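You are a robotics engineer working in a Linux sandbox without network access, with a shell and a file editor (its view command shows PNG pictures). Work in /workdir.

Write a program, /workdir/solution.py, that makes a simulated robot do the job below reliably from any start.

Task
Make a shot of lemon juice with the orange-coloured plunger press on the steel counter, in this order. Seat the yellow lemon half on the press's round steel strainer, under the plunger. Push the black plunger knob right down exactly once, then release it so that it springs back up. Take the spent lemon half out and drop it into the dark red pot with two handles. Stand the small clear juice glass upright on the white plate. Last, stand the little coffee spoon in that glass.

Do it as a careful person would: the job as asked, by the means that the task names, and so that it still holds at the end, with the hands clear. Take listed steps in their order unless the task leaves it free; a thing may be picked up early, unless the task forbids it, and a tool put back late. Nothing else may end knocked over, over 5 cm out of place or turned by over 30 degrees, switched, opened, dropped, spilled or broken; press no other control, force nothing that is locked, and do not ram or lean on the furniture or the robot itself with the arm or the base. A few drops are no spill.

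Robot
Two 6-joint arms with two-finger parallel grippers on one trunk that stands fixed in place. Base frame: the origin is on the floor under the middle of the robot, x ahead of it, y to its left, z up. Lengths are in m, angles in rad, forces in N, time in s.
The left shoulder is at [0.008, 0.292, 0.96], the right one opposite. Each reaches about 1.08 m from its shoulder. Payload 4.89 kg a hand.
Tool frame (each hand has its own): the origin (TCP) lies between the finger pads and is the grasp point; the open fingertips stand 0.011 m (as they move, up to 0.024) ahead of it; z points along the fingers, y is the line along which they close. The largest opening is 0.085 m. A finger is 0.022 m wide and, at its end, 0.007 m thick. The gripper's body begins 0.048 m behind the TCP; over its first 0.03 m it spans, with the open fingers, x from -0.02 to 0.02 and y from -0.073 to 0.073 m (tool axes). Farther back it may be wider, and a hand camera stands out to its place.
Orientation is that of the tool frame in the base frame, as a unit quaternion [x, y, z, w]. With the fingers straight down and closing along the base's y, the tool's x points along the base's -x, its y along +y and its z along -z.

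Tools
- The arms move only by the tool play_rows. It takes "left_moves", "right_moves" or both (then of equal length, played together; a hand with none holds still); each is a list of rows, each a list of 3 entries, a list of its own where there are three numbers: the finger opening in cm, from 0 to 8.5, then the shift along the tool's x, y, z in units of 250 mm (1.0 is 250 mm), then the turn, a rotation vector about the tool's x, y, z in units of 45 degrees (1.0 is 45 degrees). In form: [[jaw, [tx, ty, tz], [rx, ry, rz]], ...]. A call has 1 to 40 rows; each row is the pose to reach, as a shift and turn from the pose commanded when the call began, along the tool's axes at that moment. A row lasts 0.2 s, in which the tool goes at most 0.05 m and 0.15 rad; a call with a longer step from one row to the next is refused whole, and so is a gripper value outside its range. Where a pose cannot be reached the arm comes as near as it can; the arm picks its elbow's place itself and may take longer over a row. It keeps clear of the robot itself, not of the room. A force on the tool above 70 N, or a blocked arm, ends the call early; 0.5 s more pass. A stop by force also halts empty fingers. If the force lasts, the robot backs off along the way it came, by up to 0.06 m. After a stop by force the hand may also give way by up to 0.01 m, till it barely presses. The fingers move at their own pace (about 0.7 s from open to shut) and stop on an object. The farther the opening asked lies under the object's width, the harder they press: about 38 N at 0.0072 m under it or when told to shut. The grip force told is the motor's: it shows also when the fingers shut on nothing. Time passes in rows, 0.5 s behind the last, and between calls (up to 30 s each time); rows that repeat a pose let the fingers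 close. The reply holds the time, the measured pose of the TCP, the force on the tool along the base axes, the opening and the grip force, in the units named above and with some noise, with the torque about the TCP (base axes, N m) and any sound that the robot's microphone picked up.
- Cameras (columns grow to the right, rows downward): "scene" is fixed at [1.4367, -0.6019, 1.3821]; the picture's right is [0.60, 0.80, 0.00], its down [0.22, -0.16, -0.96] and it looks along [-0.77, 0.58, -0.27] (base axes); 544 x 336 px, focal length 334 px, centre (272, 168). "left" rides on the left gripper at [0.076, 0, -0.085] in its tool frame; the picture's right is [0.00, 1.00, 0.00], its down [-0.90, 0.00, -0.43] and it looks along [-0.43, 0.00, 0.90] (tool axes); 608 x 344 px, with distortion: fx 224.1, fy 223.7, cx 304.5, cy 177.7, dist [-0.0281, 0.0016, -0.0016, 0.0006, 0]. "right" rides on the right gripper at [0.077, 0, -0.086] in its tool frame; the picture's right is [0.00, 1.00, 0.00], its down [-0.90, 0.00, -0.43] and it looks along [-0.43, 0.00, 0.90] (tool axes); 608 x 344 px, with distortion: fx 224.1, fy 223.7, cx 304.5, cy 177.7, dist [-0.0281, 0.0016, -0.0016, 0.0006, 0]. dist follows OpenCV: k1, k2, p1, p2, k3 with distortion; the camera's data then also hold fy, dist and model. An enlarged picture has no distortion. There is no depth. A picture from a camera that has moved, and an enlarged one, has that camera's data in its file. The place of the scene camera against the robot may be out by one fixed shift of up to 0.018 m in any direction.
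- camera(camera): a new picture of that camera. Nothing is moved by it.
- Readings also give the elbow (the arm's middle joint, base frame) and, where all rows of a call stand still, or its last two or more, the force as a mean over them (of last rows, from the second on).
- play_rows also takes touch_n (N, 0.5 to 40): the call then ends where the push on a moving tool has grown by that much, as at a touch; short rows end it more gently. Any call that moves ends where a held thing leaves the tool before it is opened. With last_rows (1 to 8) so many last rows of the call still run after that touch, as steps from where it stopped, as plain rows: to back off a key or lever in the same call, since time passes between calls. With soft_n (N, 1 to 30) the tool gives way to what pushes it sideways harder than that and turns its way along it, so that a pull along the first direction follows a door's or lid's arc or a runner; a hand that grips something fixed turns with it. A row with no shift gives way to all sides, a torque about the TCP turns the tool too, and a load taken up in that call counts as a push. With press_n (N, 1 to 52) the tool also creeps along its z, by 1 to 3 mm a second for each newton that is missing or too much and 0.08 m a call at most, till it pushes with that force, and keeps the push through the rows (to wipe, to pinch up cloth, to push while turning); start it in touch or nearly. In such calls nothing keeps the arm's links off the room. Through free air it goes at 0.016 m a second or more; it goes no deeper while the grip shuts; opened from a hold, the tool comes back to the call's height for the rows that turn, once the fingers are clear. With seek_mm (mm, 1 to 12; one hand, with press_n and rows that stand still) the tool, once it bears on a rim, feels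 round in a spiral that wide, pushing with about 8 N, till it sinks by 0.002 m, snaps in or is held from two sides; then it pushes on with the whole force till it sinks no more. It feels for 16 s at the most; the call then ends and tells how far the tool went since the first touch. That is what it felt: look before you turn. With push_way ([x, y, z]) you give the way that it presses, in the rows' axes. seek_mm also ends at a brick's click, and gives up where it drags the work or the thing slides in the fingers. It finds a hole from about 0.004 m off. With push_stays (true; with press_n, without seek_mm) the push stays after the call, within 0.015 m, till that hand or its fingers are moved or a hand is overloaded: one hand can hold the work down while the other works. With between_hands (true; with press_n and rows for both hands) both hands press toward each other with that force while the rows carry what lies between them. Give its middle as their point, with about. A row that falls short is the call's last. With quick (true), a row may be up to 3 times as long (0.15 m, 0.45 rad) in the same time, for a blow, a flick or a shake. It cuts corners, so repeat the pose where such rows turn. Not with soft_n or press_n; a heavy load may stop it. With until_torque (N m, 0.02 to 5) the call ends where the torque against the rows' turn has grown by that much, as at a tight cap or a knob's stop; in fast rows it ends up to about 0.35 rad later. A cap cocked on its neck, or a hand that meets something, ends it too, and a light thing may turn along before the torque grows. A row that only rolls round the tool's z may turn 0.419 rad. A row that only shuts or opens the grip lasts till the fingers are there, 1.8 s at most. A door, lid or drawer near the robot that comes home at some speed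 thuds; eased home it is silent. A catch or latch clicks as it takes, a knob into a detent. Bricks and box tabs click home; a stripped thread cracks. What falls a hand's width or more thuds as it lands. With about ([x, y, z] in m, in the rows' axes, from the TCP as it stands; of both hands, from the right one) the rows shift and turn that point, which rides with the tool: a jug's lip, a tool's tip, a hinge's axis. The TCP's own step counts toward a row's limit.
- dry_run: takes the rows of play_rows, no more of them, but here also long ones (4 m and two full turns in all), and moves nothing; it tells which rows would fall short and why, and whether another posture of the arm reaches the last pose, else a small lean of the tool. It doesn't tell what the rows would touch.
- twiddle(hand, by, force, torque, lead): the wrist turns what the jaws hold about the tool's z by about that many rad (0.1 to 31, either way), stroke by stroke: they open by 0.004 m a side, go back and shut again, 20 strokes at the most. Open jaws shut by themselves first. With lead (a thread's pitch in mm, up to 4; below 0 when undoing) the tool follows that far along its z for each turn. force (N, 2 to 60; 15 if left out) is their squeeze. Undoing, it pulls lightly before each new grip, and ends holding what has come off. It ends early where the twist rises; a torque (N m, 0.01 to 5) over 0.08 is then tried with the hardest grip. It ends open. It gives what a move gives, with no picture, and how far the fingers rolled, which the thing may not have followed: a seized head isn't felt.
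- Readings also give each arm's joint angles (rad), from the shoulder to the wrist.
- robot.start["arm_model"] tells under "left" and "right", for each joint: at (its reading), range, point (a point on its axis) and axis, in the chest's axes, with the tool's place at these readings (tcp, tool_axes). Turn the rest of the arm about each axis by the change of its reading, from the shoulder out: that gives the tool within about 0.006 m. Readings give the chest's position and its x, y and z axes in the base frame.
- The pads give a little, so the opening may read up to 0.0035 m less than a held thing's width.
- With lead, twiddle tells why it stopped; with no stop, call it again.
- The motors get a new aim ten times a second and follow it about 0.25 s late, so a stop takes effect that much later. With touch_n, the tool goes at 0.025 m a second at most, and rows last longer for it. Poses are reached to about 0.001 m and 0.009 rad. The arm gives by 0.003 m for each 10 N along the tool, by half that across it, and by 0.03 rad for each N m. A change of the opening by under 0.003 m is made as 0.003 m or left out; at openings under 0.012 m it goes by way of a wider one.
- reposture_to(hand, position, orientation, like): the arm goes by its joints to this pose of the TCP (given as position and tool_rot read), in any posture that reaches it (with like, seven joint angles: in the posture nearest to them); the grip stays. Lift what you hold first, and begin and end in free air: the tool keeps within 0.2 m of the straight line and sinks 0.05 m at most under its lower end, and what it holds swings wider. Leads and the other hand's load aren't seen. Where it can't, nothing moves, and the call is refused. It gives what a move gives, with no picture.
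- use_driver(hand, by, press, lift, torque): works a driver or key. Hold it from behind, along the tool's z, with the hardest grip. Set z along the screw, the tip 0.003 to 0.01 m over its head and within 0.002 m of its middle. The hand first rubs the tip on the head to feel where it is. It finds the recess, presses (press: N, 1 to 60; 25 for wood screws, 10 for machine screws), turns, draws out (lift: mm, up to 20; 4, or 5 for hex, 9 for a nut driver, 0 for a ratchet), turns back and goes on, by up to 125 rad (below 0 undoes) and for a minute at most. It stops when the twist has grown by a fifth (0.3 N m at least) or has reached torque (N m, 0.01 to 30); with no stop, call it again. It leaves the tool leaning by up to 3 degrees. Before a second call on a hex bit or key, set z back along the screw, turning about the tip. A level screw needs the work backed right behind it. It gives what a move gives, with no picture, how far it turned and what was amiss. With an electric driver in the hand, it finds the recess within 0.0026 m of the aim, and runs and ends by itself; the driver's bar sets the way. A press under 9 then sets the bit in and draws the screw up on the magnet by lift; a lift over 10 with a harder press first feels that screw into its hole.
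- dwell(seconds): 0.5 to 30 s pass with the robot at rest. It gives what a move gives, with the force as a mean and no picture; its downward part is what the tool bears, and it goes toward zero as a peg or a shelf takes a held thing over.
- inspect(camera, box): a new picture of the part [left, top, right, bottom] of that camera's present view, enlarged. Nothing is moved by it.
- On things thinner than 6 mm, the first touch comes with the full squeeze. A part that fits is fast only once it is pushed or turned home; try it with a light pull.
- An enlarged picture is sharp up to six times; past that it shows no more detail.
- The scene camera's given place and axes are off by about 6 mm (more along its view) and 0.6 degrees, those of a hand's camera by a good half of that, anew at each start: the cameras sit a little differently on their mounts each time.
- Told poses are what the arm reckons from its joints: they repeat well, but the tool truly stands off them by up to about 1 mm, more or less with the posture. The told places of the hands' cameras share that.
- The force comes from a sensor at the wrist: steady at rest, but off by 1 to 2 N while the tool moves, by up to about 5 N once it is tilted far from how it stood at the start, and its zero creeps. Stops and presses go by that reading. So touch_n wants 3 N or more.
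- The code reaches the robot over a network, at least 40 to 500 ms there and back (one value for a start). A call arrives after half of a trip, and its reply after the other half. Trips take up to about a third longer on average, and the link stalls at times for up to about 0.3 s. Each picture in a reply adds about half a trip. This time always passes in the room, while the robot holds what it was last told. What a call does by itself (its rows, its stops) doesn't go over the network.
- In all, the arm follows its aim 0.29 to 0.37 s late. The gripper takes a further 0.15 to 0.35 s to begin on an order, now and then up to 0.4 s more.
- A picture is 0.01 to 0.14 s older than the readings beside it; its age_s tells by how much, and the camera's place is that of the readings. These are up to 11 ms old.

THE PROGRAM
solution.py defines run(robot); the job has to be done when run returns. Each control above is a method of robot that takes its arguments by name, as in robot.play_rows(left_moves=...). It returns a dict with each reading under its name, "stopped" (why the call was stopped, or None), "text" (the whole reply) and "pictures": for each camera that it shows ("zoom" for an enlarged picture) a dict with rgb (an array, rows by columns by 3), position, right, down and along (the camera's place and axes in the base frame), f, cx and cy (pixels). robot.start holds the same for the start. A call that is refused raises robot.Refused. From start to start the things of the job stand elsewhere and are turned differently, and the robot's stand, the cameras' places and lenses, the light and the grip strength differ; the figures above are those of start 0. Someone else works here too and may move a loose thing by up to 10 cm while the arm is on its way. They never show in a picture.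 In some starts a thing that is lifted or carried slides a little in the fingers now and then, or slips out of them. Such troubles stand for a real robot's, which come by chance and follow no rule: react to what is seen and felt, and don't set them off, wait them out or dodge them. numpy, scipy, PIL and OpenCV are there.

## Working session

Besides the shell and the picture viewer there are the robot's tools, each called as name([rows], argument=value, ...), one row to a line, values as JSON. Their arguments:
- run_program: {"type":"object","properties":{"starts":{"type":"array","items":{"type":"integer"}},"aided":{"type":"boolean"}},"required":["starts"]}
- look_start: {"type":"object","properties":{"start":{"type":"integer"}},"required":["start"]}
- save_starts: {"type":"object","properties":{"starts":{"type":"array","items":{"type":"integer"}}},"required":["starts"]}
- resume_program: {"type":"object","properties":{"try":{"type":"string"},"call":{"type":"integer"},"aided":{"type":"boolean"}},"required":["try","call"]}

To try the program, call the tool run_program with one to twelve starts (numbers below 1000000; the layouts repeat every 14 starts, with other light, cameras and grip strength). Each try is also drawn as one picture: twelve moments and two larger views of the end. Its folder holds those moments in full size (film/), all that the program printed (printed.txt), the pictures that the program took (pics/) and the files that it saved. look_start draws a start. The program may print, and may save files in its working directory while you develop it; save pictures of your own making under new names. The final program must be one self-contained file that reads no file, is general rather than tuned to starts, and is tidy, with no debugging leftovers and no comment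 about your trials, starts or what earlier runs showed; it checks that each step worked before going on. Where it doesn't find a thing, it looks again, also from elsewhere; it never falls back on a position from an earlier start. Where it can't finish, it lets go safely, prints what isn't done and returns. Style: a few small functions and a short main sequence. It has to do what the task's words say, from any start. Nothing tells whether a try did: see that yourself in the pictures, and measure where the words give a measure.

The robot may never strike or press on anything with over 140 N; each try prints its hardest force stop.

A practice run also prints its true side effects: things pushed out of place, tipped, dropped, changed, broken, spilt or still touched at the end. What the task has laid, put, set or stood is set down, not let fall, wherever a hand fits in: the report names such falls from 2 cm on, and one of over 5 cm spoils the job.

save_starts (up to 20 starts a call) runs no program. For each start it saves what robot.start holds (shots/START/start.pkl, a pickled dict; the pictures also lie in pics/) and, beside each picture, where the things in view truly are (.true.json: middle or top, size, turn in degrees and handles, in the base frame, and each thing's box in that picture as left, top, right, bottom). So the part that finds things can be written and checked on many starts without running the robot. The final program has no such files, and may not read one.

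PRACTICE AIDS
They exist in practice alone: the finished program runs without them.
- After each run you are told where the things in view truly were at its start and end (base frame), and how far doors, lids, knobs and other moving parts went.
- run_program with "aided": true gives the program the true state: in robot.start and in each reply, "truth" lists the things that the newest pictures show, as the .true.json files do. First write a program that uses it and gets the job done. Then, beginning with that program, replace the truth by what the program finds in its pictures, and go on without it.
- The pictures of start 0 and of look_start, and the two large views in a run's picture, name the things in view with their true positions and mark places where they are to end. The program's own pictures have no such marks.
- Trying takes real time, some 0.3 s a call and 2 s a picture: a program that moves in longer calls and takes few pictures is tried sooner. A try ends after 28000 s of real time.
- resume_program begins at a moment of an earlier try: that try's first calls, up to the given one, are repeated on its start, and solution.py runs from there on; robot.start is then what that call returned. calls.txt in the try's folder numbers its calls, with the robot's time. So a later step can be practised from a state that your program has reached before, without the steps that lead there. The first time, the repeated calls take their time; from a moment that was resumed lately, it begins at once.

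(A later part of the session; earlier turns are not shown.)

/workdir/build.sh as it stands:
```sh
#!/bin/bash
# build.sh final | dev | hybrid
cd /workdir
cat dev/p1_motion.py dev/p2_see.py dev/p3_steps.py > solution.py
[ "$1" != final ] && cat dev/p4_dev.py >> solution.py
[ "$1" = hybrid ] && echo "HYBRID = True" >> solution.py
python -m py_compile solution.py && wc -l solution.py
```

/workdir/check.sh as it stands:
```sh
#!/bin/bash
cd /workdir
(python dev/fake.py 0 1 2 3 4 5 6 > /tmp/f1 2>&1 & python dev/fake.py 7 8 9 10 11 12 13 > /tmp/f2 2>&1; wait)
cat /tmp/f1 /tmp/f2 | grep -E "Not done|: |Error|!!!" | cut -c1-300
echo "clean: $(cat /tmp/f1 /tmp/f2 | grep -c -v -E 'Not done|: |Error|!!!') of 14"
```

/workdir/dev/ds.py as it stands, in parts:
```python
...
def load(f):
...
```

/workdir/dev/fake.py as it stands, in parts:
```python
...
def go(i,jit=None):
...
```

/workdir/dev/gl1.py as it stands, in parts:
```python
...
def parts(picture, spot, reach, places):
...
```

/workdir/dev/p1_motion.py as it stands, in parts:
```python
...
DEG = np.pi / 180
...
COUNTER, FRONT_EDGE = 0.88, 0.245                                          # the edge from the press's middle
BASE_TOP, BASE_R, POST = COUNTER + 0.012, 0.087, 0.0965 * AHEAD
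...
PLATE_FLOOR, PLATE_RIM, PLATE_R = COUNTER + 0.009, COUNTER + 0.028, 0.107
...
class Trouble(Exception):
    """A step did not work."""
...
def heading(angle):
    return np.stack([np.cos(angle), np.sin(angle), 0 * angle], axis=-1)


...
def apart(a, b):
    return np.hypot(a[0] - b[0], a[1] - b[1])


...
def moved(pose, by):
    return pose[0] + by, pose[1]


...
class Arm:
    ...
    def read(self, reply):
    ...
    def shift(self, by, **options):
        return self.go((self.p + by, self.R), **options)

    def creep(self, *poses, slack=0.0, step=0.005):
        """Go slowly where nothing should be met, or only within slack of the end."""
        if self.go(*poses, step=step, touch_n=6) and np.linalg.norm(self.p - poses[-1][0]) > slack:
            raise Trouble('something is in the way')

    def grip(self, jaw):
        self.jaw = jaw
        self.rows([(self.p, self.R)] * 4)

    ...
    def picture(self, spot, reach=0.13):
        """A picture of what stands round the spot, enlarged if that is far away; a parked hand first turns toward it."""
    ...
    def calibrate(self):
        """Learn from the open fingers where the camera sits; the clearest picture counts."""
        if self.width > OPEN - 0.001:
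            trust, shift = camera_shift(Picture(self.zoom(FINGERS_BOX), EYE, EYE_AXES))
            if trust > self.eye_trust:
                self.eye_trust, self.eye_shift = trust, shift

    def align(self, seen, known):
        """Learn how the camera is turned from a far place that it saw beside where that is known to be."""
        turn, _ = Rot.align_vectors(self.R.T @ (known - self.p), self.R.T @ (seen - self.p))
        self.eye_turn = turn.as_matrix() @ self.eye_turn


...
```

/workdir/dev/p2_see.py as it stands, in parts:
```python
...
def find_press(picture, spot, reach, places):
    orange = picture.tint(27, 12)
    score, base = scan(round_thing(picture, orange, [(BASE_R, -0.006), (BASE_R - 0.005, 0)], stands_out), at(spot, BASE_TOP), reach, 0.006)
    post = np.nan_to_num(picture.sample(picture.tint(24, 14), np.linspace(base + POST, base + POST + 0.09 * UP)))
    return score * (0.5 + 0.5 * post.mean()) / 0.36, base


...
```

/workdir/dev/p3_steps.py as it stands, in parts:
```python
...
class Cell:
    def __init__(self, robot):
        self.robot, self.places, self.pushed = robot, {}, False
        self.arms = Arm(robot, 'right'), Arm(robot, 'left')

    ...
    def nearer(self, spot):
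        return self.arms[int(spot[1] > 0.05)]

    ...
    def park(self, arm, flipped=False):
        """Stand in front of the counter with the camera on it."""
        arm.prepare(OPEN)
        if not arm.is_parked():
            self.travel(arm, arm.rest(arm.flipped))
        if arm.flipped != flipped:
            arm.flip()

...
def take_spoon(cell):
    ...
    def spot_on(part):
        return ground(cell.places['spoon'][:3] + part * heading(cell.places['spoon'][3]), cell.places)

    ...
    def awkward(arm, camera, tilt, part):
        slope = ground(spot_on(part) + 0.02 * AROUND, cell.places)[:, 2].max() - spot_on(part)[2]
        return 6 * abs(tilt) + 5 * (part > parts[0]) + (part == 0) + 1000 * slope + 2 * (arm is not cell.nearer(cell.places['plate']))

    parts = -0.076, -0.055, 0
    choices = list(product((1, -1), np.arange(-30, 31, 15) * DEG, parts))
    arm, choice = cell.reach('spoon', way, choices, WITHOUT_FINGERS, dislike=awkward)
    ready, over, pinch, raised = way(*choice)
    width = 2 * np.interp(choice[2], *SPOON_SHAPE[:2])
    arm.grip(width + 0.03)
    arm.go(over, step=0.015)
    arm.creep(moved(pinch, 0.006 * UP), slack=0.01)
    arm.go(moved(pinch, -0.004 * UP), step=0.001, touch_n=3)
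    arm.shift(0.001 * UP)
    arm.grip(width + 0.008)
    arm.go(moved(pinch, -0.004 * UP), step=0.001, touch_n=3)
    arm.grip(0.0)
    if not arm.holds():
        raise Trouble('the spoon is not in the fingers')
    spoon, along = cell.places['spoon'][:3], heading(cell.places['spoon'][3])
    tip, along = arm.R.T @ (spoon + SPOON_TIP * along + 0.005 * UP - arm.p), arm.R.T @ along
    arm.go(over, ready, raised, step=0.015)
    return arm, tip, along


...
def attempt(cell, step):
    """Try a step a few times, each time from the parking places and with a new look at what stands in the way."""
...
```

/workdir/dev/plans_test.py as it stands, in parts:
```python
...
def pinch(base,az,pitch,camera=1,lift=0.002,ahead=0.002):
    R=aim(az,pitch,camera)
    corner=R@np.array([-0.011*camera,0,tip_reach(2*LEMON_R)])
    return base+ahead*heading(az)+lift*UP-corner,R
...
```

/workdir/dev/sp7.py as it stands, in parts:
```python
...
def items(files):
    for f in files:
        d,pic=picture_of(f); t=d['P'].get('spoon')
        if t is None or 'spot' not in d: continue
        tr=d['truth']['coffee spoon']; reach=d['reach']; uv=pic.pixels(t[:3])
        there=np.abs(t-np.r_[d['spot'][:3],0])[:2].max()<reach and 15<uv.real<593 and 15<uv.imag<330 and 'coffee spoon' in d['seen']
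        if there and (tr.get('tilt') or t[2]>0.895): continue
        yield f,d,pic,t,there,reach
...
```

View /workdir/runs/038_start114/film.png

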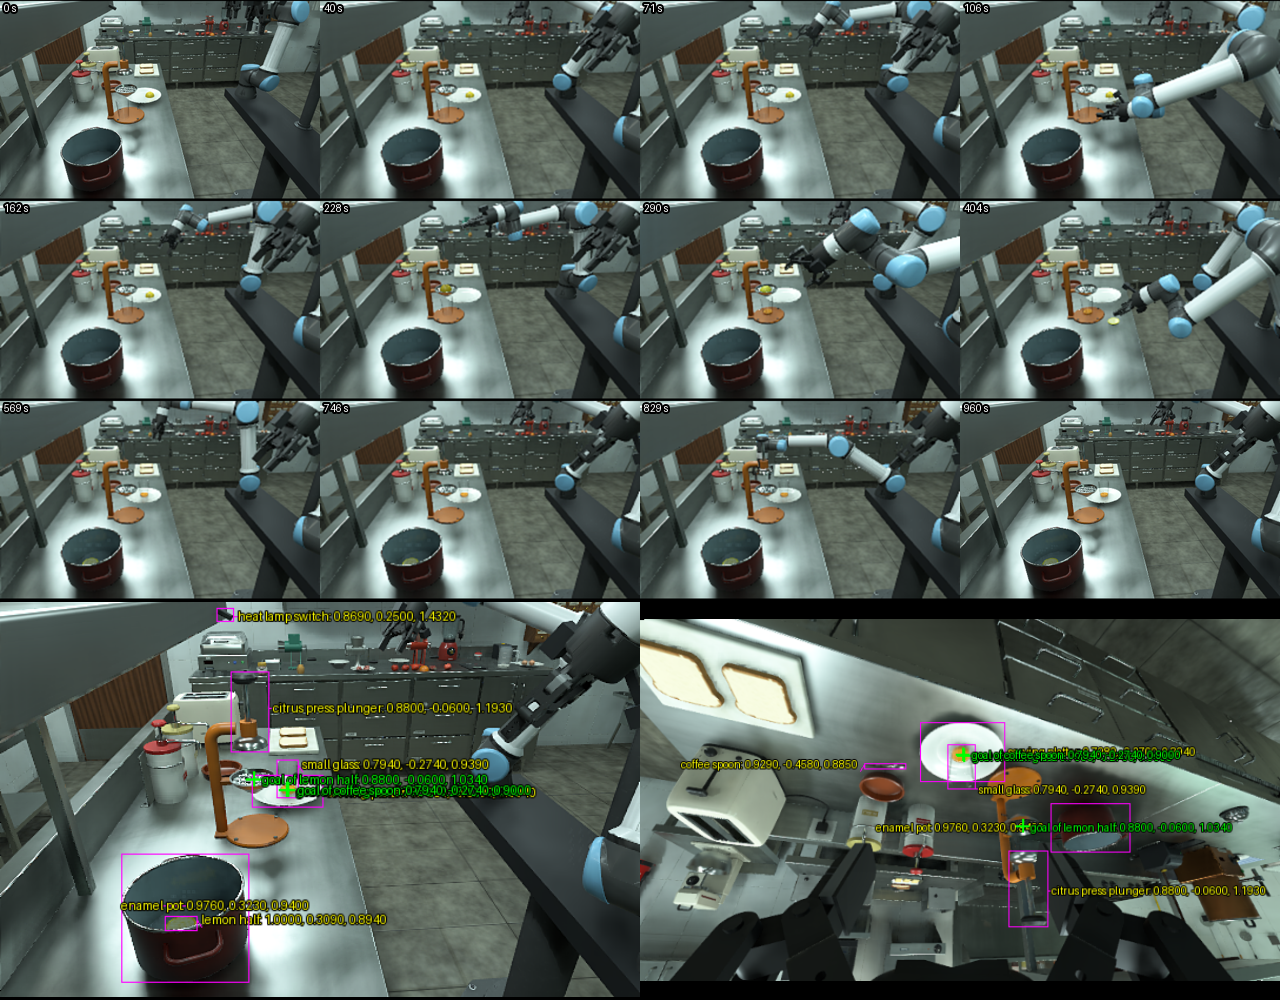

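```bash
cd /workdir && cat dev/show.py && python dev/show.py 2 runs/038_start114/084_spoon.pkl runs/038_start114/093_spoon.pkl runs/038_start114/090_spoon.pkl runs/038_start114/078_spoon.pkl; python - <<'E'
import pickle
d=pickle.load(open('/workdir/runs/038_start114/093_spoon.pkl','rb'))
for k,v in d['truth'].items(): print(k, {a:v[a] for a in v if a in('centre','size','yaw','foot_top_z')})
E
```

```text
"""show.py cols files: dumped pictures with the true (green) and found (red) places."""
import sys; sys.path.insert(0,'dev')
from ev import *
tiles=[]; cols=int(sys.argv[1])
for f in sys.argv[2:]:
    d,pic=picture_of(f); im=np.ascontiguousarray(d['pic']['rgb'][...,::-1]); n=d['label'] if d['label'] in d['P'] else 'glass'
    def draw(p,c):
        pts={'glass':np.vstack([p[:3]+0.027*AROUND[::3],p[:3]+0.033*AROUND[::3]+0.1*UP]),'lemon':p[:3]+0.029*AROUND[::3],'plate':p[:3]+0.107*AROUND+0.028*UP,'pot':p[:3]+0.1*AROUND+0.12*UP,'press':p[:3]+0.087*AROUND}.get(n)
        if n=='spoon': pts=spoon_sides(p[None]).reshape(-1,3)[::3]
        for q in pic.pixels(pts):
            if abs(q)<3000: cv2.circle(im,(int(round(q.real)),int(round(q.imag))),1,c,-1)
    if os.environ.get('BARE') is None:
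        draw(d['P'][n],(0,255,0))
        if isinstance(d.get('result'),tuple): draw(d['result'][1],(0,0,255))
    im=cv2.resize(im,(608,344)); cv2.putText(im,f[5:-4],(3,12),0,0.4,(255,0,255),1); tiles.append(im)
while len(tiles)%cols: tiles.append(tiles[0]*0)
cv2.imwrite('/tmp/a.png',np.vstack([np.hstack(tiles[i:i+cols]) for i in range(0,len(tiles),cols)]))
lemon half {'centre': [1.0, 0.309, 0.894], 'size': [0.058, 0.058, 0.027], 'yaw': -107.0, 'foot_top_z': [0.881, 0.908]}
citrus press strainer {'size': [0.06, 0.06], 'yaw': 90.0}
citrus press plunger {'centre': [0.88, -0.06, 1.193]}
enamel pot {'centre': [0.976, 0.323, 0.94], 'size': [0.29, 0.2, 0.12], 'yaw': -74.0, 'foot_top_z': [0.88, 1.0]}
small glass {'centre': [0.794, -0.274, 0.939], 'size': [0.066, 0.066, 0.1], 'yaw': 118.0, 'foot_top_z': [0.889, 0.989]}
serving platter {'centre': [0.798, -0.27, 0.894], 'size': [0.22, 0.209, 0.028], 'yaw': -166.0, 'foot_top_z': [0.88, 0.908]}
coffee spoon {'centre': [0.929, -0.458, 0.885], 'size': [0.119, 0.025, 0.01], 'yaw': 110.0, 'foot_top_z': [0.88, 0.89]}
heat lamp switch {'centre': [0.869, 0.25, 1.432]}
napkin drawer {'centre': [0.806, 0.009, 0.695]}
roll drawer {'centre': [0.806, 0.391, 0.695]}
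clay dish {'centre': [1.02, -0.454, 0.896], 'size': [0.136, 0.136, 0.033], 'yaw': 90.0, 'foot_top_z': [0.88, 0.913]}
slice of bread {'centre': [0.769, -0.845, 0.907]}
brava sauce pump head {'centre': [1.16, -0.3, 1.113]}
alioli pump head {'centre': [1.16, -0.48, 1.113]}
chopping board {'centre': [0.77, -0.78, 0.89], 'size': [0.3, 0.2, 0.02], 'yaw': -90.0, 'foot_top_z': [0.88, 0.9]}
toaster browning dial {'centre': [0.982, -0.88, 0.918]}
toaster {'centre': [1.122, -0.85, 0.975], 'size': [0.17, 0.27, 0.19], 'yaw': -90.0, 'foot_top_z': [0.88, 1.07]}
toaster cord {'centre': [1.22, -0.684, 0.893]}
```

View /tmp/a.png

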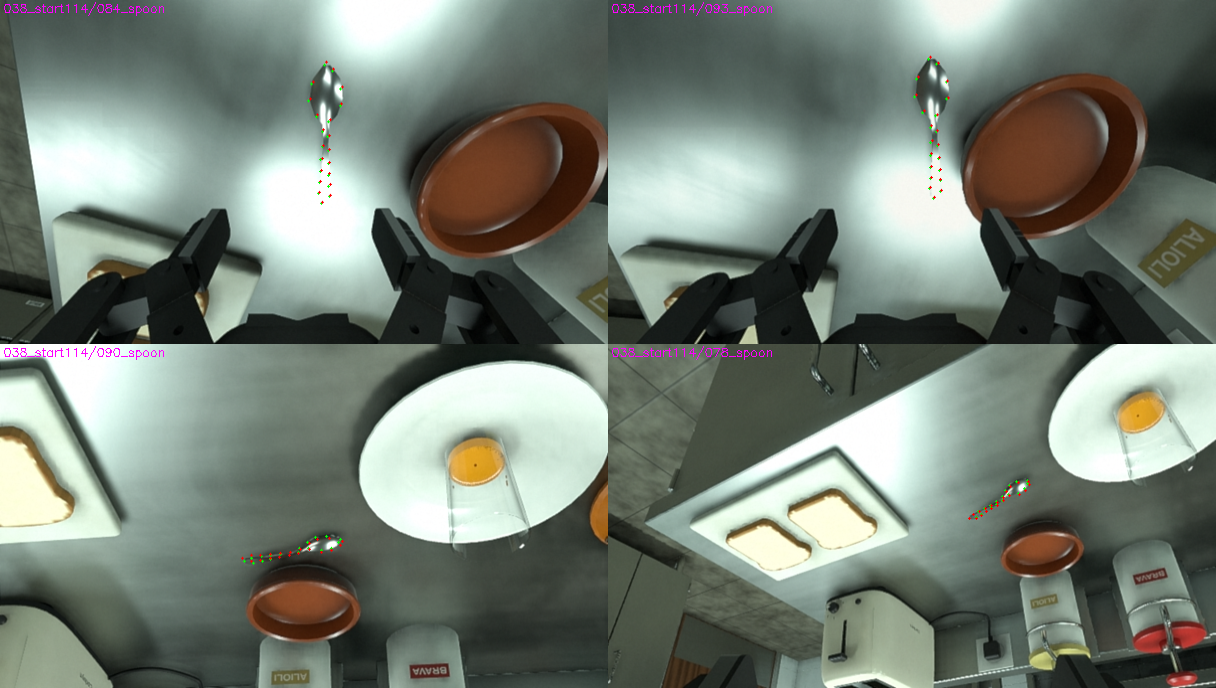

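```bash
cd /workdir && cat dev/ev.py && cat > /tmp/lat.py <<'E'
import sys,glob; sys.path.insert(0,'dev')
from ev import *
errs=[]
for f in sorted(glob.glob('runs/0[23][0-9]_start*/*_spoon.pkl')):
    if int(f[5:8])<22: continue
    d=pickle.load(open(f,'rb'))
    t=d['truth'].get('coffee spoon')
    if t is None or 'coffee spoon' not in d['seen']: continue
    s,p=d['result']
    if s<1 or np.linalg.norm(d['p']-p[:3])>0.25: continue
    yaw=t['yaw']*DEG; true=np.array(t['centre'])+0.04*heading(yaw)
    e=[((p[:3]+k*heading(p[3]))-(true+k*heading(yaw)))@heading(yaw+np.pi/2) for k in (-0.076,-0.055,0)]
    errs.append((f,np.array(e)*1000))
E_=np.array([e for _,e in errs]); print(len(E_)); print(np.percentile(np.abs(E_),[50,90,95,99,100],axis=0).round(1))
for f,e in errs:
    if abs(e[0])>3.5: print(f,e.round(1))
E
python /tmp/lat.py; python - <<'E'
import json,glob
for s in range(14):
    T={}
    for f in glob.glob(f'/workdir/shots/{s}/pics/*.true.json'):
        j=json.load(open(f)); j=j if isinstance(j,list) else j.get('things',j)
        for t in j: T[t['name']]=t
    p=T['citrus press strainer']['top']
    print(s,{n:[round(T[n]['centre'][i]-p[i],3) for i in (0,1)] for n in ('clay dish','chopping board','coffee spoon') if n in T})
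E
```

```text
"""ev.py name glob... : run a finder on dumped pictures and compare with the truth."""
import sys, os, time; sys.path.insert(0,'dev')
from ds import *
exec(open('dev/p1_motion.py').read()+open('dev/p2_see.py').read())
_m={}
def mount(f,side):
    key=os.path.dirname(f),side
    if key not in _m:
        _m[key]=EYE,EYE_AXES
        for g in sorted(glob.glob(key[0]+'/*.pkl')):
            e=load(g)
            if e['side']==side and e['width']>.084 and (e['pic']['f']<260 or e['label']=='fingers'):
                _m[key]=EYE+camera_shift(Picture(e['pic'],EYE,EYE_AXES))[1],EYE_AXES; break
    return _m[key]
def picture_of(f):
    d=load(f)
    return d,Picture(d['pic'],*(d['mount'] if 'mount' in d else mount(f,d['side'])))
if __name__=='__main__':
    name=sys.argv[1]; rng=np.random.default_rng(0)
    for f in sys.argv[2:]:
        d,pic=picture_of(f); P=d['P']; t=P[name]
        uv=pic.pixels(t[:3]); vis=0<uv.real<608 and 0<uv.imag<346
        if not vis: continue
        spot=at(t[:3]+rng.uniform(-.06,.06,3),COUNTER); t0=time.time()
        s,p=FINDERS[name](pic,spot,0.13,P)
        e=(p-t)[:3]*1000
        print(f[5:],d['side'][0],'rng %.2f'%np.linalg.norm(pic.eye-t[:3]),'score %.2f'%s,'err',e.round(1),*(['yaw %.0f'%(((p[3]-t[3])/DEG+180)%360-180)] if name=='spoon' else []),'%.1fs'%(time.time()-t0),'  <<<<' if np.linalg.norm(e)>12 else '')
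96
[[ 0.8  0.7  0.8]
 [ 2.4  2.2  1.6]
 [ 9.1  6.8  2. ]
 [34.8 25.3  3.5]
 [80.9 60.6  7.6]]
runs/022_start44/113_spoon.pkl [-80.9 -60.6  -7.6]
runs/023_start61/035_spoon.pkl [32.3 23.5  0.2]
runs/032_start74/020_spoon.pkl [-9.3 -6.6  0.4]
runs/034_start74/025_spoon.pkl [9.  6.9 1.4]
runs/034_start74/034_spoon.pkl [9.1 6.8 0.7]
runs/034_start74/043_spoon.pkl [11.1  8.1  0.1]
runs/034_start74/052_spoon.pkl [5.5 4.7 2.5]
runs/035_start74/013_spoon.pkl [9.  6.5 0.1]
runs/035_start74/031_spoon.pkl [9.4 6.8 0.1]
0 {'coffee spoon': [-0.164, -0.448]}
1 {'coffee spoon': [-0.059, -0.497]}
2 {'coffee spoon': [-0.005, -0.418]}
3 {'coffee spoon': [-0.128, -0.466]}
4 {'coffee spoon': [-0.054, -0.486]}
5 {'coffee spoon': [-0.147, -0.438]}
6 {'coffee spoon': [-0.098, -0.467]}
7 {'coffee spoon': [-0.041, -0.485]}
8 {'coffee spoon': [-0.134, -0.441]}
9 {'coffee spoon': [-0.037, -0.401]}
10 {'coffee spoon': [-0.036, -0.497]}
11 {'coffee spoon': [-0.195, -0.52]}
12 {'coffee spoon': [0.02, -0.564]}
13 {'coffee spoon': [-0.029, -0.471]}
```

```bash
cd /workdir && for s in 100 112 114 119 121; do echo "--- $s"; grep -B6 "left the tool" runs/038_start$s/log.txt | cut -c1-170 | sed 's/stopped in row/ROW/; s/the force on the tool.*/touch/'; done
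```

```text
--- 100
PIC 51 lemon l rng=0.22 score=2.52 at=[ 0.884 -0.059  1.034] err=[1.2 0.8 5. ]  
  t=262.5 l p=[ 0.8404 -0.0228  1.0725] err=[-0.3 -0.1  0.5] F=[-0.6 -0.8  3. ] w=0.0739 g=0.0   
  t=265.1 l p=[ 0.8748 -0.0516  1.072 ] err=[ 0.1 -0.4  0. ] F=[-0.2 -0.5  2.8] w=0.0739 g=0.1 {'touch_n': 6}  
  t=267.1 l p=[ 0.8782 -0.0533  1.0564] err=[0.4 0.5 0.4] F=[-0.5 -1.4  3.2] w=0.0739 g=0.1 {'touch_n': 3}  
  t=269.9 l p=[ 0.8783 -0.0535  1.0559] err=[ 0.1 -0.2 -0.5] F=[-0.5 -0.8  3. ] w=0.0485 g=29.0   
  t=271.2 l p=[ 0.8741 -0.0511  1.0719] err=[-0.6  0.1 -0.1] F=[-0.3 -1.3  2.4] w=0.0485 g=28.5   
  t=273.1 l p=[0.7927 0.0175 1.0717] err=[ 3.  -2.6 -0.3] F=[ 0.  -1.4  2.7] w=0.0192 g=0.0  ROW 6 (left hand): the held thing left the tool; the commanded pos
--- 112
PIC 33 fingers r trust=0.60 [4.5 3.7 2.3]
PIC 34 lemon r rng=0.22 score=2.82 at=[ 0.745 -0.205  0.889] err=[0.9 1.2 0. ]  
  t=137.3 r p=[ 0.737  -0.2273  0.9643] err=[ 0.3 -0.2  0.2] F=[-1.6  0.2 -1.8] w=0.0745 g=0.1   
  t=139.0 r p=[ 0.7427 -0.2117  0.946 ] err=[ 0.5  0.4 -0.1] F=[-1.7  0.5 -1.2] w=0.0745 g=0.1 {'touch_n': 6}  
  t=142.1 r p=[ 0.7422 -0.2119  0.9112] err=[-0.   0.2  0.1] F=[-1.7  0.6 -0.9] w=0.0745 g=0.0 {'touch_n': 3}  
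  t=144.2 r p=[ 0.7423 -0.2119  0.9111] err=[ 0.1  0.  -0.1] F=[-1.5  0.6 -1. ] w=0.0512 g=20.0   
  t=146.0 r p=[ 0.7422 -0.2121  0.946 ] err=[-0.   0.  -0.1] F=[-1.2  0.3 -1.1] w=0.0456 g=0.1  ROW 6 (right hand): the held thing left the tool; the commanded
--
PIC 38 fingers r trust=0.60 [4.5 3.7 2.3]
PIC 39 lemon r rng=0.22 score=2.79 at=[ 0.746 -0.202  0.889] err=[1.  1.5 0. ]  
  t=174.2 r p=[ 0.7384 -0.2254  0.9643] err=[ 0.6 -0.6  0.2] F=[-1.7  0.2 -1.1] w=0.0745 g=0.0   
  t=175.9 r p=[ 0.7433 -0.2094  0.9457] err=[-0.   0.3 -0.4] F=[-1.5  0.3 -1.1] w=0.0745 g=0.0 {'touch_n': 6}  
  t=179.0 r p=[ 0.7434 -0.2092  0.9114] err=[0.1 0.5 0.3] F=[-1.5  0.1 -1.2] w=0.0745 g=0.0 {'touch_n': 3}  
  t=181.6 r p=[ 0.7435 -0.2093  0.9112] err=[ 0.1 -0.1 -0.2] F=[-1.3  0.5 -1.1] w=0.0512 g=20.5   
  t=183.6 r p=[ 0.7427 -0.2102  0.9463] err=[-0.6 -0.5  0.2] F=[-1.5  0.7 -1.7] w=0.0465 g=0.0  ROW 6 (right hand): the held thing left the tool; the commanded
--
  t=443.2 r p=[ 0.7014 -0.4413  0.9096] err=[ 0.1  0.2 -0. ] F=[-0.3  0.   0.2] w=0.0389 g=0.0 {'touch_n': 6}  
  t=445.6 r p=[ 0.7013 -0.4414  0.9026] err=[-0.   0.1  3. ] F=[-0.9 -0.3  1.1] w=0.0389 g=0.0 {'touch_n': 3} ROW 9 (right hand): touch
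  t=446.5 r p=[ 0.7012 -0.4413  0.9035] err=[-0.1  0.1 -0.1] F=[-0.5 -0.2  0.8] w=0.0389 g=0.0   
  t=448.7 r p=[ 0.7014 -0.4414  0.904 ] err=[ 0.2 -0.1  0.5] F=[-0.6  0.   1.5] w=0.0168 g=0.4   
  t=449.9 r p=[ 0.7014 -0.4413  0.904 ] err=[0.1 0.2 4.4] F=[-0.6  0.4  0.8] w=0.0168 g=0.1 {'touch_n': 3} ROW 3 (right hand): touch
  t=452.2 r p=[ 0.7014 -0.4413  0.904 ] err=[0. 0. 0.] F=[-0.8  0.3  0.7] w=0.0104 g=43.9   
  t=454.8 r p=[ 0.6923 -0.4411  1.0174] err=[ -9.    0.4 -26.2] F=[-0.4  0.   0. ] w=0.0 g=35.0  ROW 11 (right hand): the held thing left the tool; the command
--- 114
PIC 51 lemon l rng=0.22 score=2.54 at=[ 0.882 -0.055  1.034] err=[-0.4  3.   4. ]  
  t=299.2 l p=[ 0.8375 -0.0182  1.0715] err=[-0.6  0.3 -0.5] F=[ 3.9 -0.2 -3.4] w=0.0745 g=0.0   
  t=302.3 l p=[ 0.8729 -0.0469  1.0723] err=[0.8 0.1 0.3] F=[ 3.6 -0.6 -3.5] w=0.0745 g=0.1 {'touch_n': 6}  
  t=304.5 l p=[ 0.8755 -0.0495  1.0558] err=[ 0.3  0.1 -0.2] F=[ 4.  -0.2 -3.2] w=0.0745 g=0.0 {'touch_n': 3}  
  t=307.1 l p=[ 0.8755 -0.0496  1.0561] err=[ 0.  -0.1  0.3] F=[ 4.  -0.2 -3.3] w=0.0498 g=21.7   
  t=308.6 l p=[ 0.872  -0.0471  1.0722] err=[-0.1 -0.1  0.2] F=[ 4.3 -1.2 -4.3] w=0.0498 g=21.7   
  t=310.5 l p=[0.8079 0.0068 1.0726] err=[ 20.8 -17.5   0.6] F=[ 4.9 -0.5 -4.1] w=0.0205 g=0.1  ROW 5 (left hand): the held thing left the tool; the commanded 
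--
  t=356.9 l p=[ 0.8599 -0.0361  1.0578] err=[-0.3  0.2  1.8] F=[ 3.8 -0.8 -2.3] w=0.0745 g=0.3 {'touch_n': 3} ROW 6 (left hand): touch
  t=358.1 l p=[ 0.86   -0.0361  1.0596] err=[ 0.1  0.  -0.2] F=[ 3.7 -0.6 -3.6] w=0.0745 g=0.2   
  t=360.4 l p=[ 0.86   -0.0361  1.0598] err=[0.  0.  0.2] F=[ 3.7 -0.5 -3.6] w=0.0623 g=0.1   
  t=361.8 l p=[ 0.8598 -0.0358  1.0562] err=[-0.4  0.5  0.2] F=[ 3.8 -0.4 -3. ] w=0.0623 g=0.1 {'touch_n': 3}  
  t=364.0 l p=[ 0.86   -0.0357  1.0558] err=[ 0.2  0.1 -0.4] F=[ 3.7 -0.5 -2.9] w=0.0528 g=21.9   
  t=365.7 l p=[ 0.8573 -0.0339  1.0718] err=[ 0.2 -0.1 -0.2] F=[ 4.1 -1.  -4.4] w=0.0464 g=2.1   
  t=367.7 l p=[0.7856 0.0253 1.0724] err=[ 13.5 -12.3   0.4] F=[ 4.  -0.4 -4. ] w=0.0198 g=0.2  ROW 6 (left hand): the held thing left the tool; the commanded 
--- 119
PIC 29 fingers l trust=0.57 [ 0.6 -0.3 -3.3]
PIC 30 lemon l rng=0.23 score=2.85 at=[ 0.74  -0.219  0.889] err=[ 2.8 -0.1  0. ]  
  t=94.5 l p=[ 0.7315 -0.1966  0.9647] err=[-0.2  0.2  0.6] F=[-1.   1.3 -1.6] w=0.0744 g=0.0   
  t=96.3 l p=[ 0.7378 -0.211   0.9456] err=[ 0.7  0.8 -0.5] F=[-1.1  1.8 -1.6] w=0.0744 g=0.0 {'touch_n': 6}  
  t=99.4 l p=[ 0.7368 -0.2124  0.9115] err=[-0.3 -0.6  0.4] F=[-1.3  1.6 -1.8] w=0.0744 g=0.1 {'touch_n': 3}  
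  t=102.1 l p=[ 0.7368 -0.2124  0.911 ] err=[ 0.   0.  -0.5] F=[-1.2  1.7 -1.7] w=0.0504 g=20.0   
  t=103.7 l p=[ 0.7375 -0.2116  0.9433] err=[ 0.4  0.2 -2.8] F=[-1.1  0.7 -2.3] w=0.0468 g=0.1  ROW 6 (left hand): the held thing left the tool; the commanded 
--
  t=244.9 l p=[ 0.8393 -0.0241  1.0724] err=[0.4 0.1 0.4] F=[-2.3  2.3 -0.2] w=0.074 g=0.1   
  t=247.4 l p=[ 0.8727 -0.0532  1.072 ] err=[-0.2 -0.5  0. ] F=[-2.1  1.9 -0.2] w=0.074 g=0.0 {'touch_n': 6}  
  t=249.4 l p=[ 0.8762 -0.0556  1.0566] err=[ 0.2 -0.3  0.6] F=[-1.7  1.4 -0.4] w=0.074 g=0.1 {'touch_n': 3}  
  t=251.5 l p=[ 0.8763 -0.0553  1.0565] err=[ 0.1  0.3 -0.1] F=[-1.7  1.7 -0.2] w=0.044 g=36.8   
  t=252.9 l p=[ 0.8734 -0.0523  1.0713] err=[ 0.5  0.4 -0.7] F=[-1.2  1.4 -1. ] w=0.0436 g=36.9   
  t=255.0 l p=[0.7869 0.0186 1.0722] err=[-1.  -0.   0.2] F=[-1.3  1.4 -1.2] w=0.0436 g=36.7   
  t=257.2 l p=[0.7971 0.1926 1.0708] err=[ -14.3 -254.9    3.8] F=[-2.   1.1  0.1] w=0.02 g=0.0  ROW 8 (left hand): the held thing left the tool; the commanded
--- 121
PIC 50 lemon l rng=0.22 score=2.34 at=[0.831 0.044 1.034] err=[-3.8  3.7  1. ]  
  t=208.4 l p=[0.7823 0.0709 1.0722] err=[ 0.3 -1.2  0.2] F=[-1.5  0.3  3. ] w=0.0744 g=0.1   
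  t=210.9 l p=[0.8198 0.0506 1.0727] err=[-0.7  0.7  0.7] F=[-1.5  0.3  2.4] w=0.0744 g=0.0 {'touch_n': 6}  
  t=212.8 l p=[0.8241 0.048  1.056 ] err=[0.2 0.1 0. ] F=[-1.6 -0.1  2.5] w=0.0744 g=0.1 {'touch_n': 3}  
  t=214.9 l p=[0.8241 0.0481 1.056 ] err=[0.  0.1 0. ] F=[-1.1  0.3  2.2] w=0.0493 g=30.1   
  t=216.2 l p=[0.8207 0.0498 1.0722] err=[ 0.2 -0.1  0.2] F=[-1.3 -0.1  1.1] w=0.0488 g=29.8   
  t=218.1 l p=[0.7244 0.1056 1.0715] err=[ 0.1  0.2 -0.5] F=[-1.6 -0.2  2.1] w=0.02 g=0.1  ROW 7 (left hand): the held thing left the tool; the commanded pose 
--
  t=259.7 l p=[0.7272 0.1018 0.9108] err=[-0.3 -0.5  8.7] F=[-0.3 -0.2  2.1] w=0.0739 g=0.2 {'touch_n': 3} ROW 11 (left hand): touch
  t=260.6 l p=[0.7271 0.102  0.9129] err=[-0.1  0.2  0.1] F=[ 0.  -0.7  0.7] w=0.0739 g=0.1   
  t=262.5 l p=[0.7271 0.1018 0.9132] err=[ 0.  -0.2  0.3] F=[-0.2 -0.7  2.5] w=0.0621 g=0.5   
  t=263.7 l p=[0.7271 0.1018 0.9132] err=[-0.4 -0.5 11.1] F=[ 0.3 -0.5  1.7] w=0.0621 g=0.1 {'touch_n': 3} ROW 3 (left hand): touch
  t=265.6 l p=[0.727  0.1018 0.9132] err=[-0.1  0.   0. ] F=[0.6 0.2 1. ] w=0.04 g=29.9   
  t=267.1 l p=[0.7285 0.1028 0.9362] err=[ 1.   0.5 -0.9] F=[-0.2 -0.5  0.3] w=0.04 g=30.1   
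  t=269.6 l p=[0.6962 0.0766 1.0673] err=[-0.7  0.   0.3] F=[ 0.1 -0.6  0.9] w=0.0195 g=0.0  ROW 9 (left hand): the held thing left the tool; the commanded pos
```

```bash
cd /workdir && cp dev/p3_steps.py dev/old/p3_before_barred.py && python - <<'E'
s=open('dev/p3_steps.py').read()
s=s.replace("""        self.robot, self.places, self.pushed = robot, {}, False
""","""        self.robot, self.places, self.barred, self.pushed = robot, {}, [], False
""")
s=s.replace("""        return 6 * abs(tilt) + 5 * (part > parts[0]) + (part == 0) + 1000 * slope + 2 * (arm is not cell.nearer(cell.places['plate']))
""","""        barred = sum(apart(spot_on(part), spot) < 0.012 for spot in cell.barred)
        return (6 * abs(tilt) + 5 * (part > parts[0]) + (part == 0) + 1000 * slope + 20 * barred
                + 2 * (arm is not cell.nearer(cell.places['plate'])))
""")
s=s.replace("""    arm.creep(moved(pinch, 0.006 * UP), slack=0.01)
    arm.go(moved(pinch, -0.004 * UP), step=0.001, touch_n=3)
    arm.shift(0.001 * UP)
    arm.grip(width + 0.008)
    arm.go(moved(pinch, -0.004 * UP), step=0.001, touch_n=3)
    arm.grip(0.0)
""","""    if arm.go(moved(pinch, 0.006 * UP), step=0.005, touch_n=6):
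        arm.shift(0.004 * UP)
    else:
        arm.go(moved(pinch, -0.004 * UP), step=0.001, touch_n=3)
        arm.shift(0.001 * UP)
    arm.grip(width + 0.008)
    arm.go(moved(pinch, -0.004 * UP), step=0.001, touch_n=3)
    if arm.p[2] > pinch[0][2] + 0.013:
        cell.barred.append(spot_on(choice[2]))
        raise Trouble('something beside the spoon is in the way')
    arm.grip(0.0)
""")
open('dev/p3_steps.py','w').write(s)
E
diff dev/old/p3_before_barred.py dev/p3_steps.py; cat dev/exp_spoon.py; cat dev/fake.py; grep -n " 61[5-9]\.\| 617" runs/038_start114/calls.txt | cut -c1-150 | head; head -3 runs/038_start114/calls.txt | cut -c1-200
```

```text
7c7
<         self.robot, self.places, self.pushed = robot, {}, False
---
>         self.robot, self.places, self.barred, self.pushed = robot, {}, [], False
286c286,288
<         return 6 * abs(tilt) + 5 * (part > parts[0]) + (part == 0) + 1000 * slope + 2 * (arm is not cell.nearer(cell.places['plate']))
---
>         barred = sum(apart(spot_on(part), spot) < 0.012 for spot in cell.barred)
>         return (6 * abs(tilt) + 5 * (part > parts[0]) + (part == 0) + 1000 * slope + 20 * barred
>                 + 2 * (arm is not cell.nearer(cell.places['plate'])))
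295,297c297,301
<     arm.creep(moved(pinch, 0.006 * UP), slack=0.01)
<     arm.go(moved(pinch, -0.004 * UP), step=0.001, touch_n=3)
<     arm.shift(0.001 * UP)
---
>     if arm.go(moved(pinch, 0.006 * UP), step=0.005, touch_n=6):
>         arm.shift(0.004 * UP)
>     else:
>         arm.go(moved(pinch, -0.004 * UP), step=0.001, touch_n=3)
>         arm.shift(0.001 * UP)
299a304,306
>     if arm.p[2] > pinch[0][2] + 0.013:
>         cell.barred.append(spot_on(choice[2]))
>         raise Trouble('something beside the spoon is in the way')


def run(robot):
    cell = Cell(robot); cell.pushed = True
    cell.places.update(press=np.array([0.83, 0.19, BASE_TOP]), pot=np.array([0.767, 0.505, COUNTER]), plate=np.array([0.728, -0.088, COUNTER]),
                       glass=np.array([0.730, -0.078, PLATE_FLOOR]), spoon=np.array([0.66, 0.222, COUNTER, 1.57]))
    for arm in cell.arms:
        cell.park(arm); arm.calibrate()
        score, seen = find_press(arm.picture(cell.places['press']), cell.places['press'], 0.04, cell.places)
        arm.align(seen, cell.places['press'])
    print(attempt(cell, stand_the_spoon_in_the_glass))
    print(''.join(l[:130] + '\n' for l in open('log.txt') if l.startswith('plan') or 'WRONG' in l or 'MISSED' in l or 'stood' in l).replace('\n\n', '\n'))
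"""Kinematic stand-in for the robot: checks plans offline with the true places."""
import sys, pickle, json, numpy as np, io, contextlib, time, os, re
from scipy.spatial.transform import Rotation as Rot
ns={}
exec(''.join(open(f'/workdir/dev/{f}.py').read() for f in ('p1_motion','p2_see','p3_steps','p4_dev')),ns)
ns['DUMP']=False
class Pic:
    def __init__(s,*a): s.eye=np.zeros(3)
def finder(name):
    def find(picture,spot,reach,places):
        t=ns['true_place'](name); return (2 if np.abs(t[:2]-spot[:2]).max()<reach else 0),t
    return find
ns.update(Picture=Pic,camera_shift=lambda p:(1,np.zeros(3)),FINDERS={n:finder(n) for n in ns['NAMES']},find_press=finder('press'),find_glass=finder('glass'),has_juice=lambda *a:True,handle_shows=lambda *a:float(ns['TRUTH']['coffee spoon'].get('tilt',0)>45))
class Fake:
    class Refused(Exception): pass
    def __init__(s,i,jit=None):
        s.start=pickle.load(open(f'/workdir/shots/{i}/start.pkl','rb'))
        th={}
        for c in ['left','right','scene']:
            for t in json.load(open(f'/workdir/shots/{i}/pics/000_{c}.true.json'))['things']: th[t['name']]=t
        if jit: jit(th)
        s.th=th; s.start['truth']=list(th.values()); s.state=dict(s.start); s.k={a:ns['Arm'](s,a) for a in ('left','right')}; s.t=0; s.held=None; s.pics=0
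    def put(s,side,p,R,q):
        a=s.k[side]; a.p,a.R,a.q=p,R,q; a.flipped=bool(q[4]<0)
        s.state.update({side+'_position':a.p,side+'_tool_rot':Rot.from_matrix(a.R).as_quat(),side+'_joint angles':np.insert(a.q,2,0),'t':s.t})
    def reposture_to(s,hand,position,orientation,like):
        s.t+=3.4; s.put(hand,np.array(position),Rot.from_quat(orientation).as_matrix(),np.delete(like,2)); return dict(s.state)
    def play_rows(s,left_moves=None,right_moves=None,**kw):
        side='left' if left_moves else 'right'; a=s.k[side]; p0,R0=a.p,a.R; stopped=None
        for j,t,r in (left_moves or right_moves):
            p=p0+R0@np.array(t)*.25; R=R0@Rot.from_rotvec(np.array(r)*np.pi/4).as_matrix()
            assert np.linalg.norm(p-a.p)<=0.05 and Rot.from_matrix(a.R.T@R).magnitude()<=0.15
            q=a.inverse((p,R),a.flipped)
            if q is None: print('!!!unreachable',p.round(3)); q=a.q
            s.t+=max(.2,np.linalg.norm(p-a.p)/0.025*('touch_n' in kw)); s.put(side,p,R,q)
            if 'touch_n' in kw and j==0 and 1.29<p[2]<1.312: stopped='as much as was asked'; break
            if kw.get('touch_n')==4 and p[2]<0.955: stopped='as much as was asked'; break
        s.t+=.8
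        if j<5 and s.held is None and s.state[side+'_gripper_width']>j/100+0.005:
            for n,w in (('small glass',0.059),('lemon half',0.052),('coffee spoon',0.011)):
                if np.linalg.norm(s.th[n]['centre']-a.p)<(0.075 if j==0 else 0.055) and j/100<w and s.held is None and (j==0)==(w<0.02) and j!=2.2: s.held=n,w,a.R.T@(s.th[n]['centre']-a.p),side; s.dir=a.R.T@ns['heading'](np.radians(s.th[n]['yaw']))
        if s.held and s.held[3]==side:
            n,w,d,_=s.held; c=a.p+a.R@d; t=s.th[n]; dz=c[2]-t['centre'][2]
            s.th[n]=dict(t,centre=c.round(4).tolist(),foot_top_z=[z+dz for z in t['foot_top_z']],tilt=np.degrees(np.arcsin(abs((a.R@s.dir)[2]))),yaw=np.degrees(ns['bearing'](a.R@s.dir)))
            if j/100>w: s.held=None
        mine=s.held and s.held[3]==side
        s.state.update({side+'_gripper_width':s.held[1] if mine else j/100,side+'_grasp_force':20 if mine else 0})
        return dict(s.state,text='',stopped=stopped)
    def inspect(s,**k): s.pics+=1; return dict(pictures={'zoom':None},truth=list(s.th.values()))
    def dwell(s,**k): return dict(s.state)
os.makedirs('/tmp/fk',exist_ok=True); os.chdir('/tmp/fk')
def go(i,jit=None):
    f=Fake(i,jit); buf=io.StringIO(); t0=time.time(); ns['TRUTH'].clear()
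    try:
        with contextlib.redirect_stdout(buf): ns['run'](f)
    except Exception as e:
        import traceback; traceback.print_exc()
    out=''
    for l in buf.getvalue().split('\n'):
        if l.startswith('=='): out+=' |'
        elif l and not l.startswith(('  t=','PIC','align')): out+=' '+re.sub(r' +',' ',l.replace('plan ','').replace('gaps ','').replace('right','R').replace('left','L').replace(' False','').replace(' True','f').replace('0.0','.0'))
    print(i,'cpu',round(time.time()-t0),'t',round(f.t),'pics',f.pics,out)
if __name__=='__main__':
    for i in map(int,sys.argv[1:]): go(i)
280:280 616.4 s play_rows
281:281 617.7 s play_rows
282:282 618.1 s inspect
283:283 618.7 s inspect
284:284 619.3 s inspect
1 5.3 s play_rows
2 7.5 s play_rows
3 8.8 s play_rows
```

```bash
cd /workdir && ./check.sh && cat > dev/exp_spoon3.py <<'E'


def run(robot):
    cell = Cell(robot); cell.pushed = True
    cell.places.update(press=np.array([0.88, -0.06, BASE_TOP]), pot=np.array([0.976, 0.323, COUNTER]), plate=np.array([0.798, -0.27, COUNTER]),
                       glass=np.array([0.794, -0.274, PLATE_FLOOR]), spoon=np.array([0.86, -0.44, COUNTER, 1.9]))
    for arm in cell.arms:
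        cell.park(arm); arm.calibrate()
        score, seen = find_press(arm.picture(cell.places['press']), cell.places['press'], 0.04, cell.places)
        arm.align(seen, cell.places['press'])
    print(attempt(cell, stand_the_spoon_in_the_glass))
E
./build.sh dev && cat dev/exp_spoon3.py >> solution.py
```

```text
clean: 14 of 14
1175 solution.py
```

resume_program(try="038_start114", call=281, aided=true)

```text
start 114: the program ran to its end; ended at 723 s after 50 calls; force stops 0; side effects: none; picture: runs/039_start114/film.png
truly, at the start (base frame, m): lemon half middle [0.759, -0.279, 0.902], turned -166.0 degrees; citrus press strainer top [0.88, -0.06, 1.034], turned 90.0 degrees; citrus press plunger middle [0.88, -0.06, 1.193], slid to -0.0 (shut 0.0, open 0.086); enamel pot middle [0.976, 0.323, 0.94], turned -74.0 degrees; small glass middle [0.902, -0.028, 0.942], turned 121.0 degrees; serving platter middle [0.798, -0.27, 0.894], turned -166.0 degrees; coffee spoon middle [0.875, -0.478, 0.885], turned 114.0 degrees
truly, at the end (base frame, m): lemon half middle [1.0, 0.309, 0.894], turned -107.0 degrees; citrus press strainer top [0.88, -0.06, 1.034], turned 90.0 degrees; citrus press plunger middle [0.88, -0.06, 1.193], slid to -0.0 (shut 0.0, open 0.086); enamel pot middle [0.976, 0.323, 0.94], turned -74.0 degrees; small glass middle [0.794, -0.274, 0.939], turned 117.0 degrees; serving platter middle [0.798, -0.27, 0.894], turned -166.0 degrees; coffee spoon middle [0.8, -0.276, 0.951], turned 175.0 degrees; heat lamp switch middle [0.869, 0.25, 1.432], turned to -30.0 degrees (shut -30.0, open 30.0)
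truly, parts that move: citrus press plunger slides from 0 (shut) to 86 (open) mm: -0 at the start, -0 to 74.9 on the way, -0 at the end; heat lamp switch turns from -30 (shut) to 30 (open) degrees: -30 at the start, -30 to -30 on the way, -30 at the end; brava sauce pump head slides from 0 (shut) to 30 (open) mm: -0 at the start, -0 to -0 on the way, -0 at the end; napkin drawer slides from 0 (shut) to 400 (open) mm: 0 at the start, 0 to 0 on the way, 0 at the end; roll drawer slides from 0 (shut) to 400 (open) mm: 0 at the start, 0 to 0 on the way, 0 at the end; lemon drawer slides from 0 (shut) to 400 (open) mm: 0 at the start, 0 to 0 on the way, 0 at the end; alioli pump head slides from 0 (shut) to 30 (open) mm: -0 at the start, -0 to -0 on the way, -0 at the end; toaster browning dial turns from 0 (shut) to 250 (open) degrees: 100 at the start, 100 to 100 on the way, 100 at the end
True
```

```bash
cd /workdir && cut -c1-190 runs/039_start114/log.txt | sed -n 14,45p
```

```text
PIC 7 glass r rng=0.63 score=3.11 at=[ 0.786 -0.278  0.889] err=[-8.4 -3.6  0. ]  
PIC 8 stood r 0.15771011606783142
  t=634.2 l p=[0.4707 0.4003 1.2997] err=[ 0.7  0.3 -0.3] F=[ 1.  -1.2 -1.9] w=0.0851 g=0.1   
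PIC 9 stood l 0.036542140858540385
  t=636.7 r p=[ 0.4701 -0.4006  1.2999] err=[ 0.1 -0.6 -0.1] F=[ 0.7  1.3 -0.6] w=0.0851 g=0.0   
PIC 10 spoon r rng=0.72 score=1.31 at=[ 0.916 -0.419  0.88   1.856] err=[0.9 1.6 0. ]  
  t=640.8 r p=[ 0.4702 -0.3998  1.2999] err=[ 0.2  0.2 -0.1] F=[ 0.4  0.9 -0.8] w=0.0851 g=0.1   
PIC 11 glass r rng=0.63 score=3.06 at=[ 0.787 -0.277  0.889] err=[-7.5 -2.9  0. ]  
plan right False [57  0 -4] gaps 0.04 0.07
  t=647.6 r p=[ 0.6942 -0.4925  1.2343] err=[-0.4  0.4 -1.8] F=[ 0.   1.  -0.6] w=0.0851 g=0.2   
  t=653.1 r p=[ 0.8984 -0.4941  0.9928] err=[-0.5  0.4 -0.5] F=[0.2 0.4 0.1] w=0.0851 g=0.0   
  t=654.6 r p=[ 0.9119 -0.4899  0.9647] err=[ 0.4 -0.3  0.5] F=[ 0.1  0.7 -0.1] w=0.0851 g=0.0   
  t=655.9 r p=[ 0.9111 -0.4894  0.9639] err=[-0.4  0.2 -0.3] F=[0.3 0.4 0.1] w=0.0851 g=0.0   
PIC 12 fingers r trust=0.53 [ 2.7  0.8 -2.8]
PIC 13 spoon r rng=0.17 score=1.29 at=[ 0.916 -0.419  0.88   1.914] err=[0.9 1.5 0. ]  
  t=661.8 r p=[ 0.9114 -0.4899  0.9638] err=[ 0.3 -0.5 -0.1] F=[0.2 0.6 0.1] w=0.0391 g=0.0   
  t=663.4 r p=[ 0.94   -0.4897  0.9443] err=[-0.3  0.6 -0.1] F=[-0.2  0.7 -0.2] w=0.0391 g=0.1   
  t=665.2 r p=[ 0.9405 -0.4901  0.9332] err=[ 0.2  0.2 22.8] F=[0.  0.1 0.9] w=0.0391 g=0.0 {'touch_n': 6} stopped in row 5 (right hand): the force on the tool changed by as much as was aske
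  t=666.5 r p=[ 0.9406 -0.4897  0.9372] err=[0.1 0.4 0. ] F=[ 0.5  0.7 -0.4] w=0.0391 g=0.1   
  t=669.0 r p=[ 0.9406 -0.4897  0.9372] err=[0. 0. 0.] F=[ 0.4  0.5 -0.5] w=0.0163 g=0.0   
  t=674.5 r p=[ 0.9401 -0.4902  0.9152] err=[-0.3 -0.1 -0.1] F=[0.1 0.6 0. ] w=0.0163 g=0.0 {'touch_n': 3}  
  t=678.1 r p=[ 0.9403 -0.4901  0.9052] err=[0.  0.2 4.8] F=[0.  0.3 0.9] w=0.0163 g=0.0 {'touch_n': 3} stopped in row 14 (right hand): the force on the tool changed by as much as was asked;
  t=680.4 r p=[ 0.9403 -0.4901  0.9052] err=[0. 0. 0.] F=[0.  0.4 0. ] w=0.0099 g=21.7   
  t=684.2 r p=[ 0.8408 -0.4824  1.0442] err=[ 0.2 -0.  -0.2] F=[ 0.2  0.4 -0.6] w=0.0099 g=21.8   
plan right False [0] gaps 0.018 0.077
  t=689.8 r p=[ 0.8244 -0.2897  1.1173] err=[-0.8  1.  -0.2] F=[ 0.6  1.9 -1.8] w=0.0099 g=21.6   
  t=691.3 r p=[ 0.8015 -0.2747  1.1308] err=[ 0.1 -0.5 -0.1] F=[ 0.8  1.8 -2. ] w=0.0099 g=22.1   
  t=692.5 r p=[ 0.8014 -0.2747  1.1309] err=[ 0.  -0.5  0. ] F=[ 0.5  2.  -1.9] w=0.0099 g=21.7   
  t=693.8 r p=[ 0.8016 -0.2736  1.1306] err=[ 0.2  0.6 -0.3] F=[ 0.4  1.8 -2. ] w=0.0099 g=21.8   
PIC 14 glass l rng=0.95 score=2.73 at=[ 0.785 -0.26   0.889] err=[-9.1 13.8  0. ]  
  t=696.1 r p=[ 0.8014 -0.2749  1.1316] err=[ 0.  -0.7  0.7] F=[ 0.2  2.3 -1.8] w=0.0099 g=21.4   
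  t=697.8 r p=[ 0.8007 -0.2732  1.0907] err=[-0.7  1.  -0.2] F=[ 0.5  2.2 -1.4] w=0.0099 g=22.0   
```

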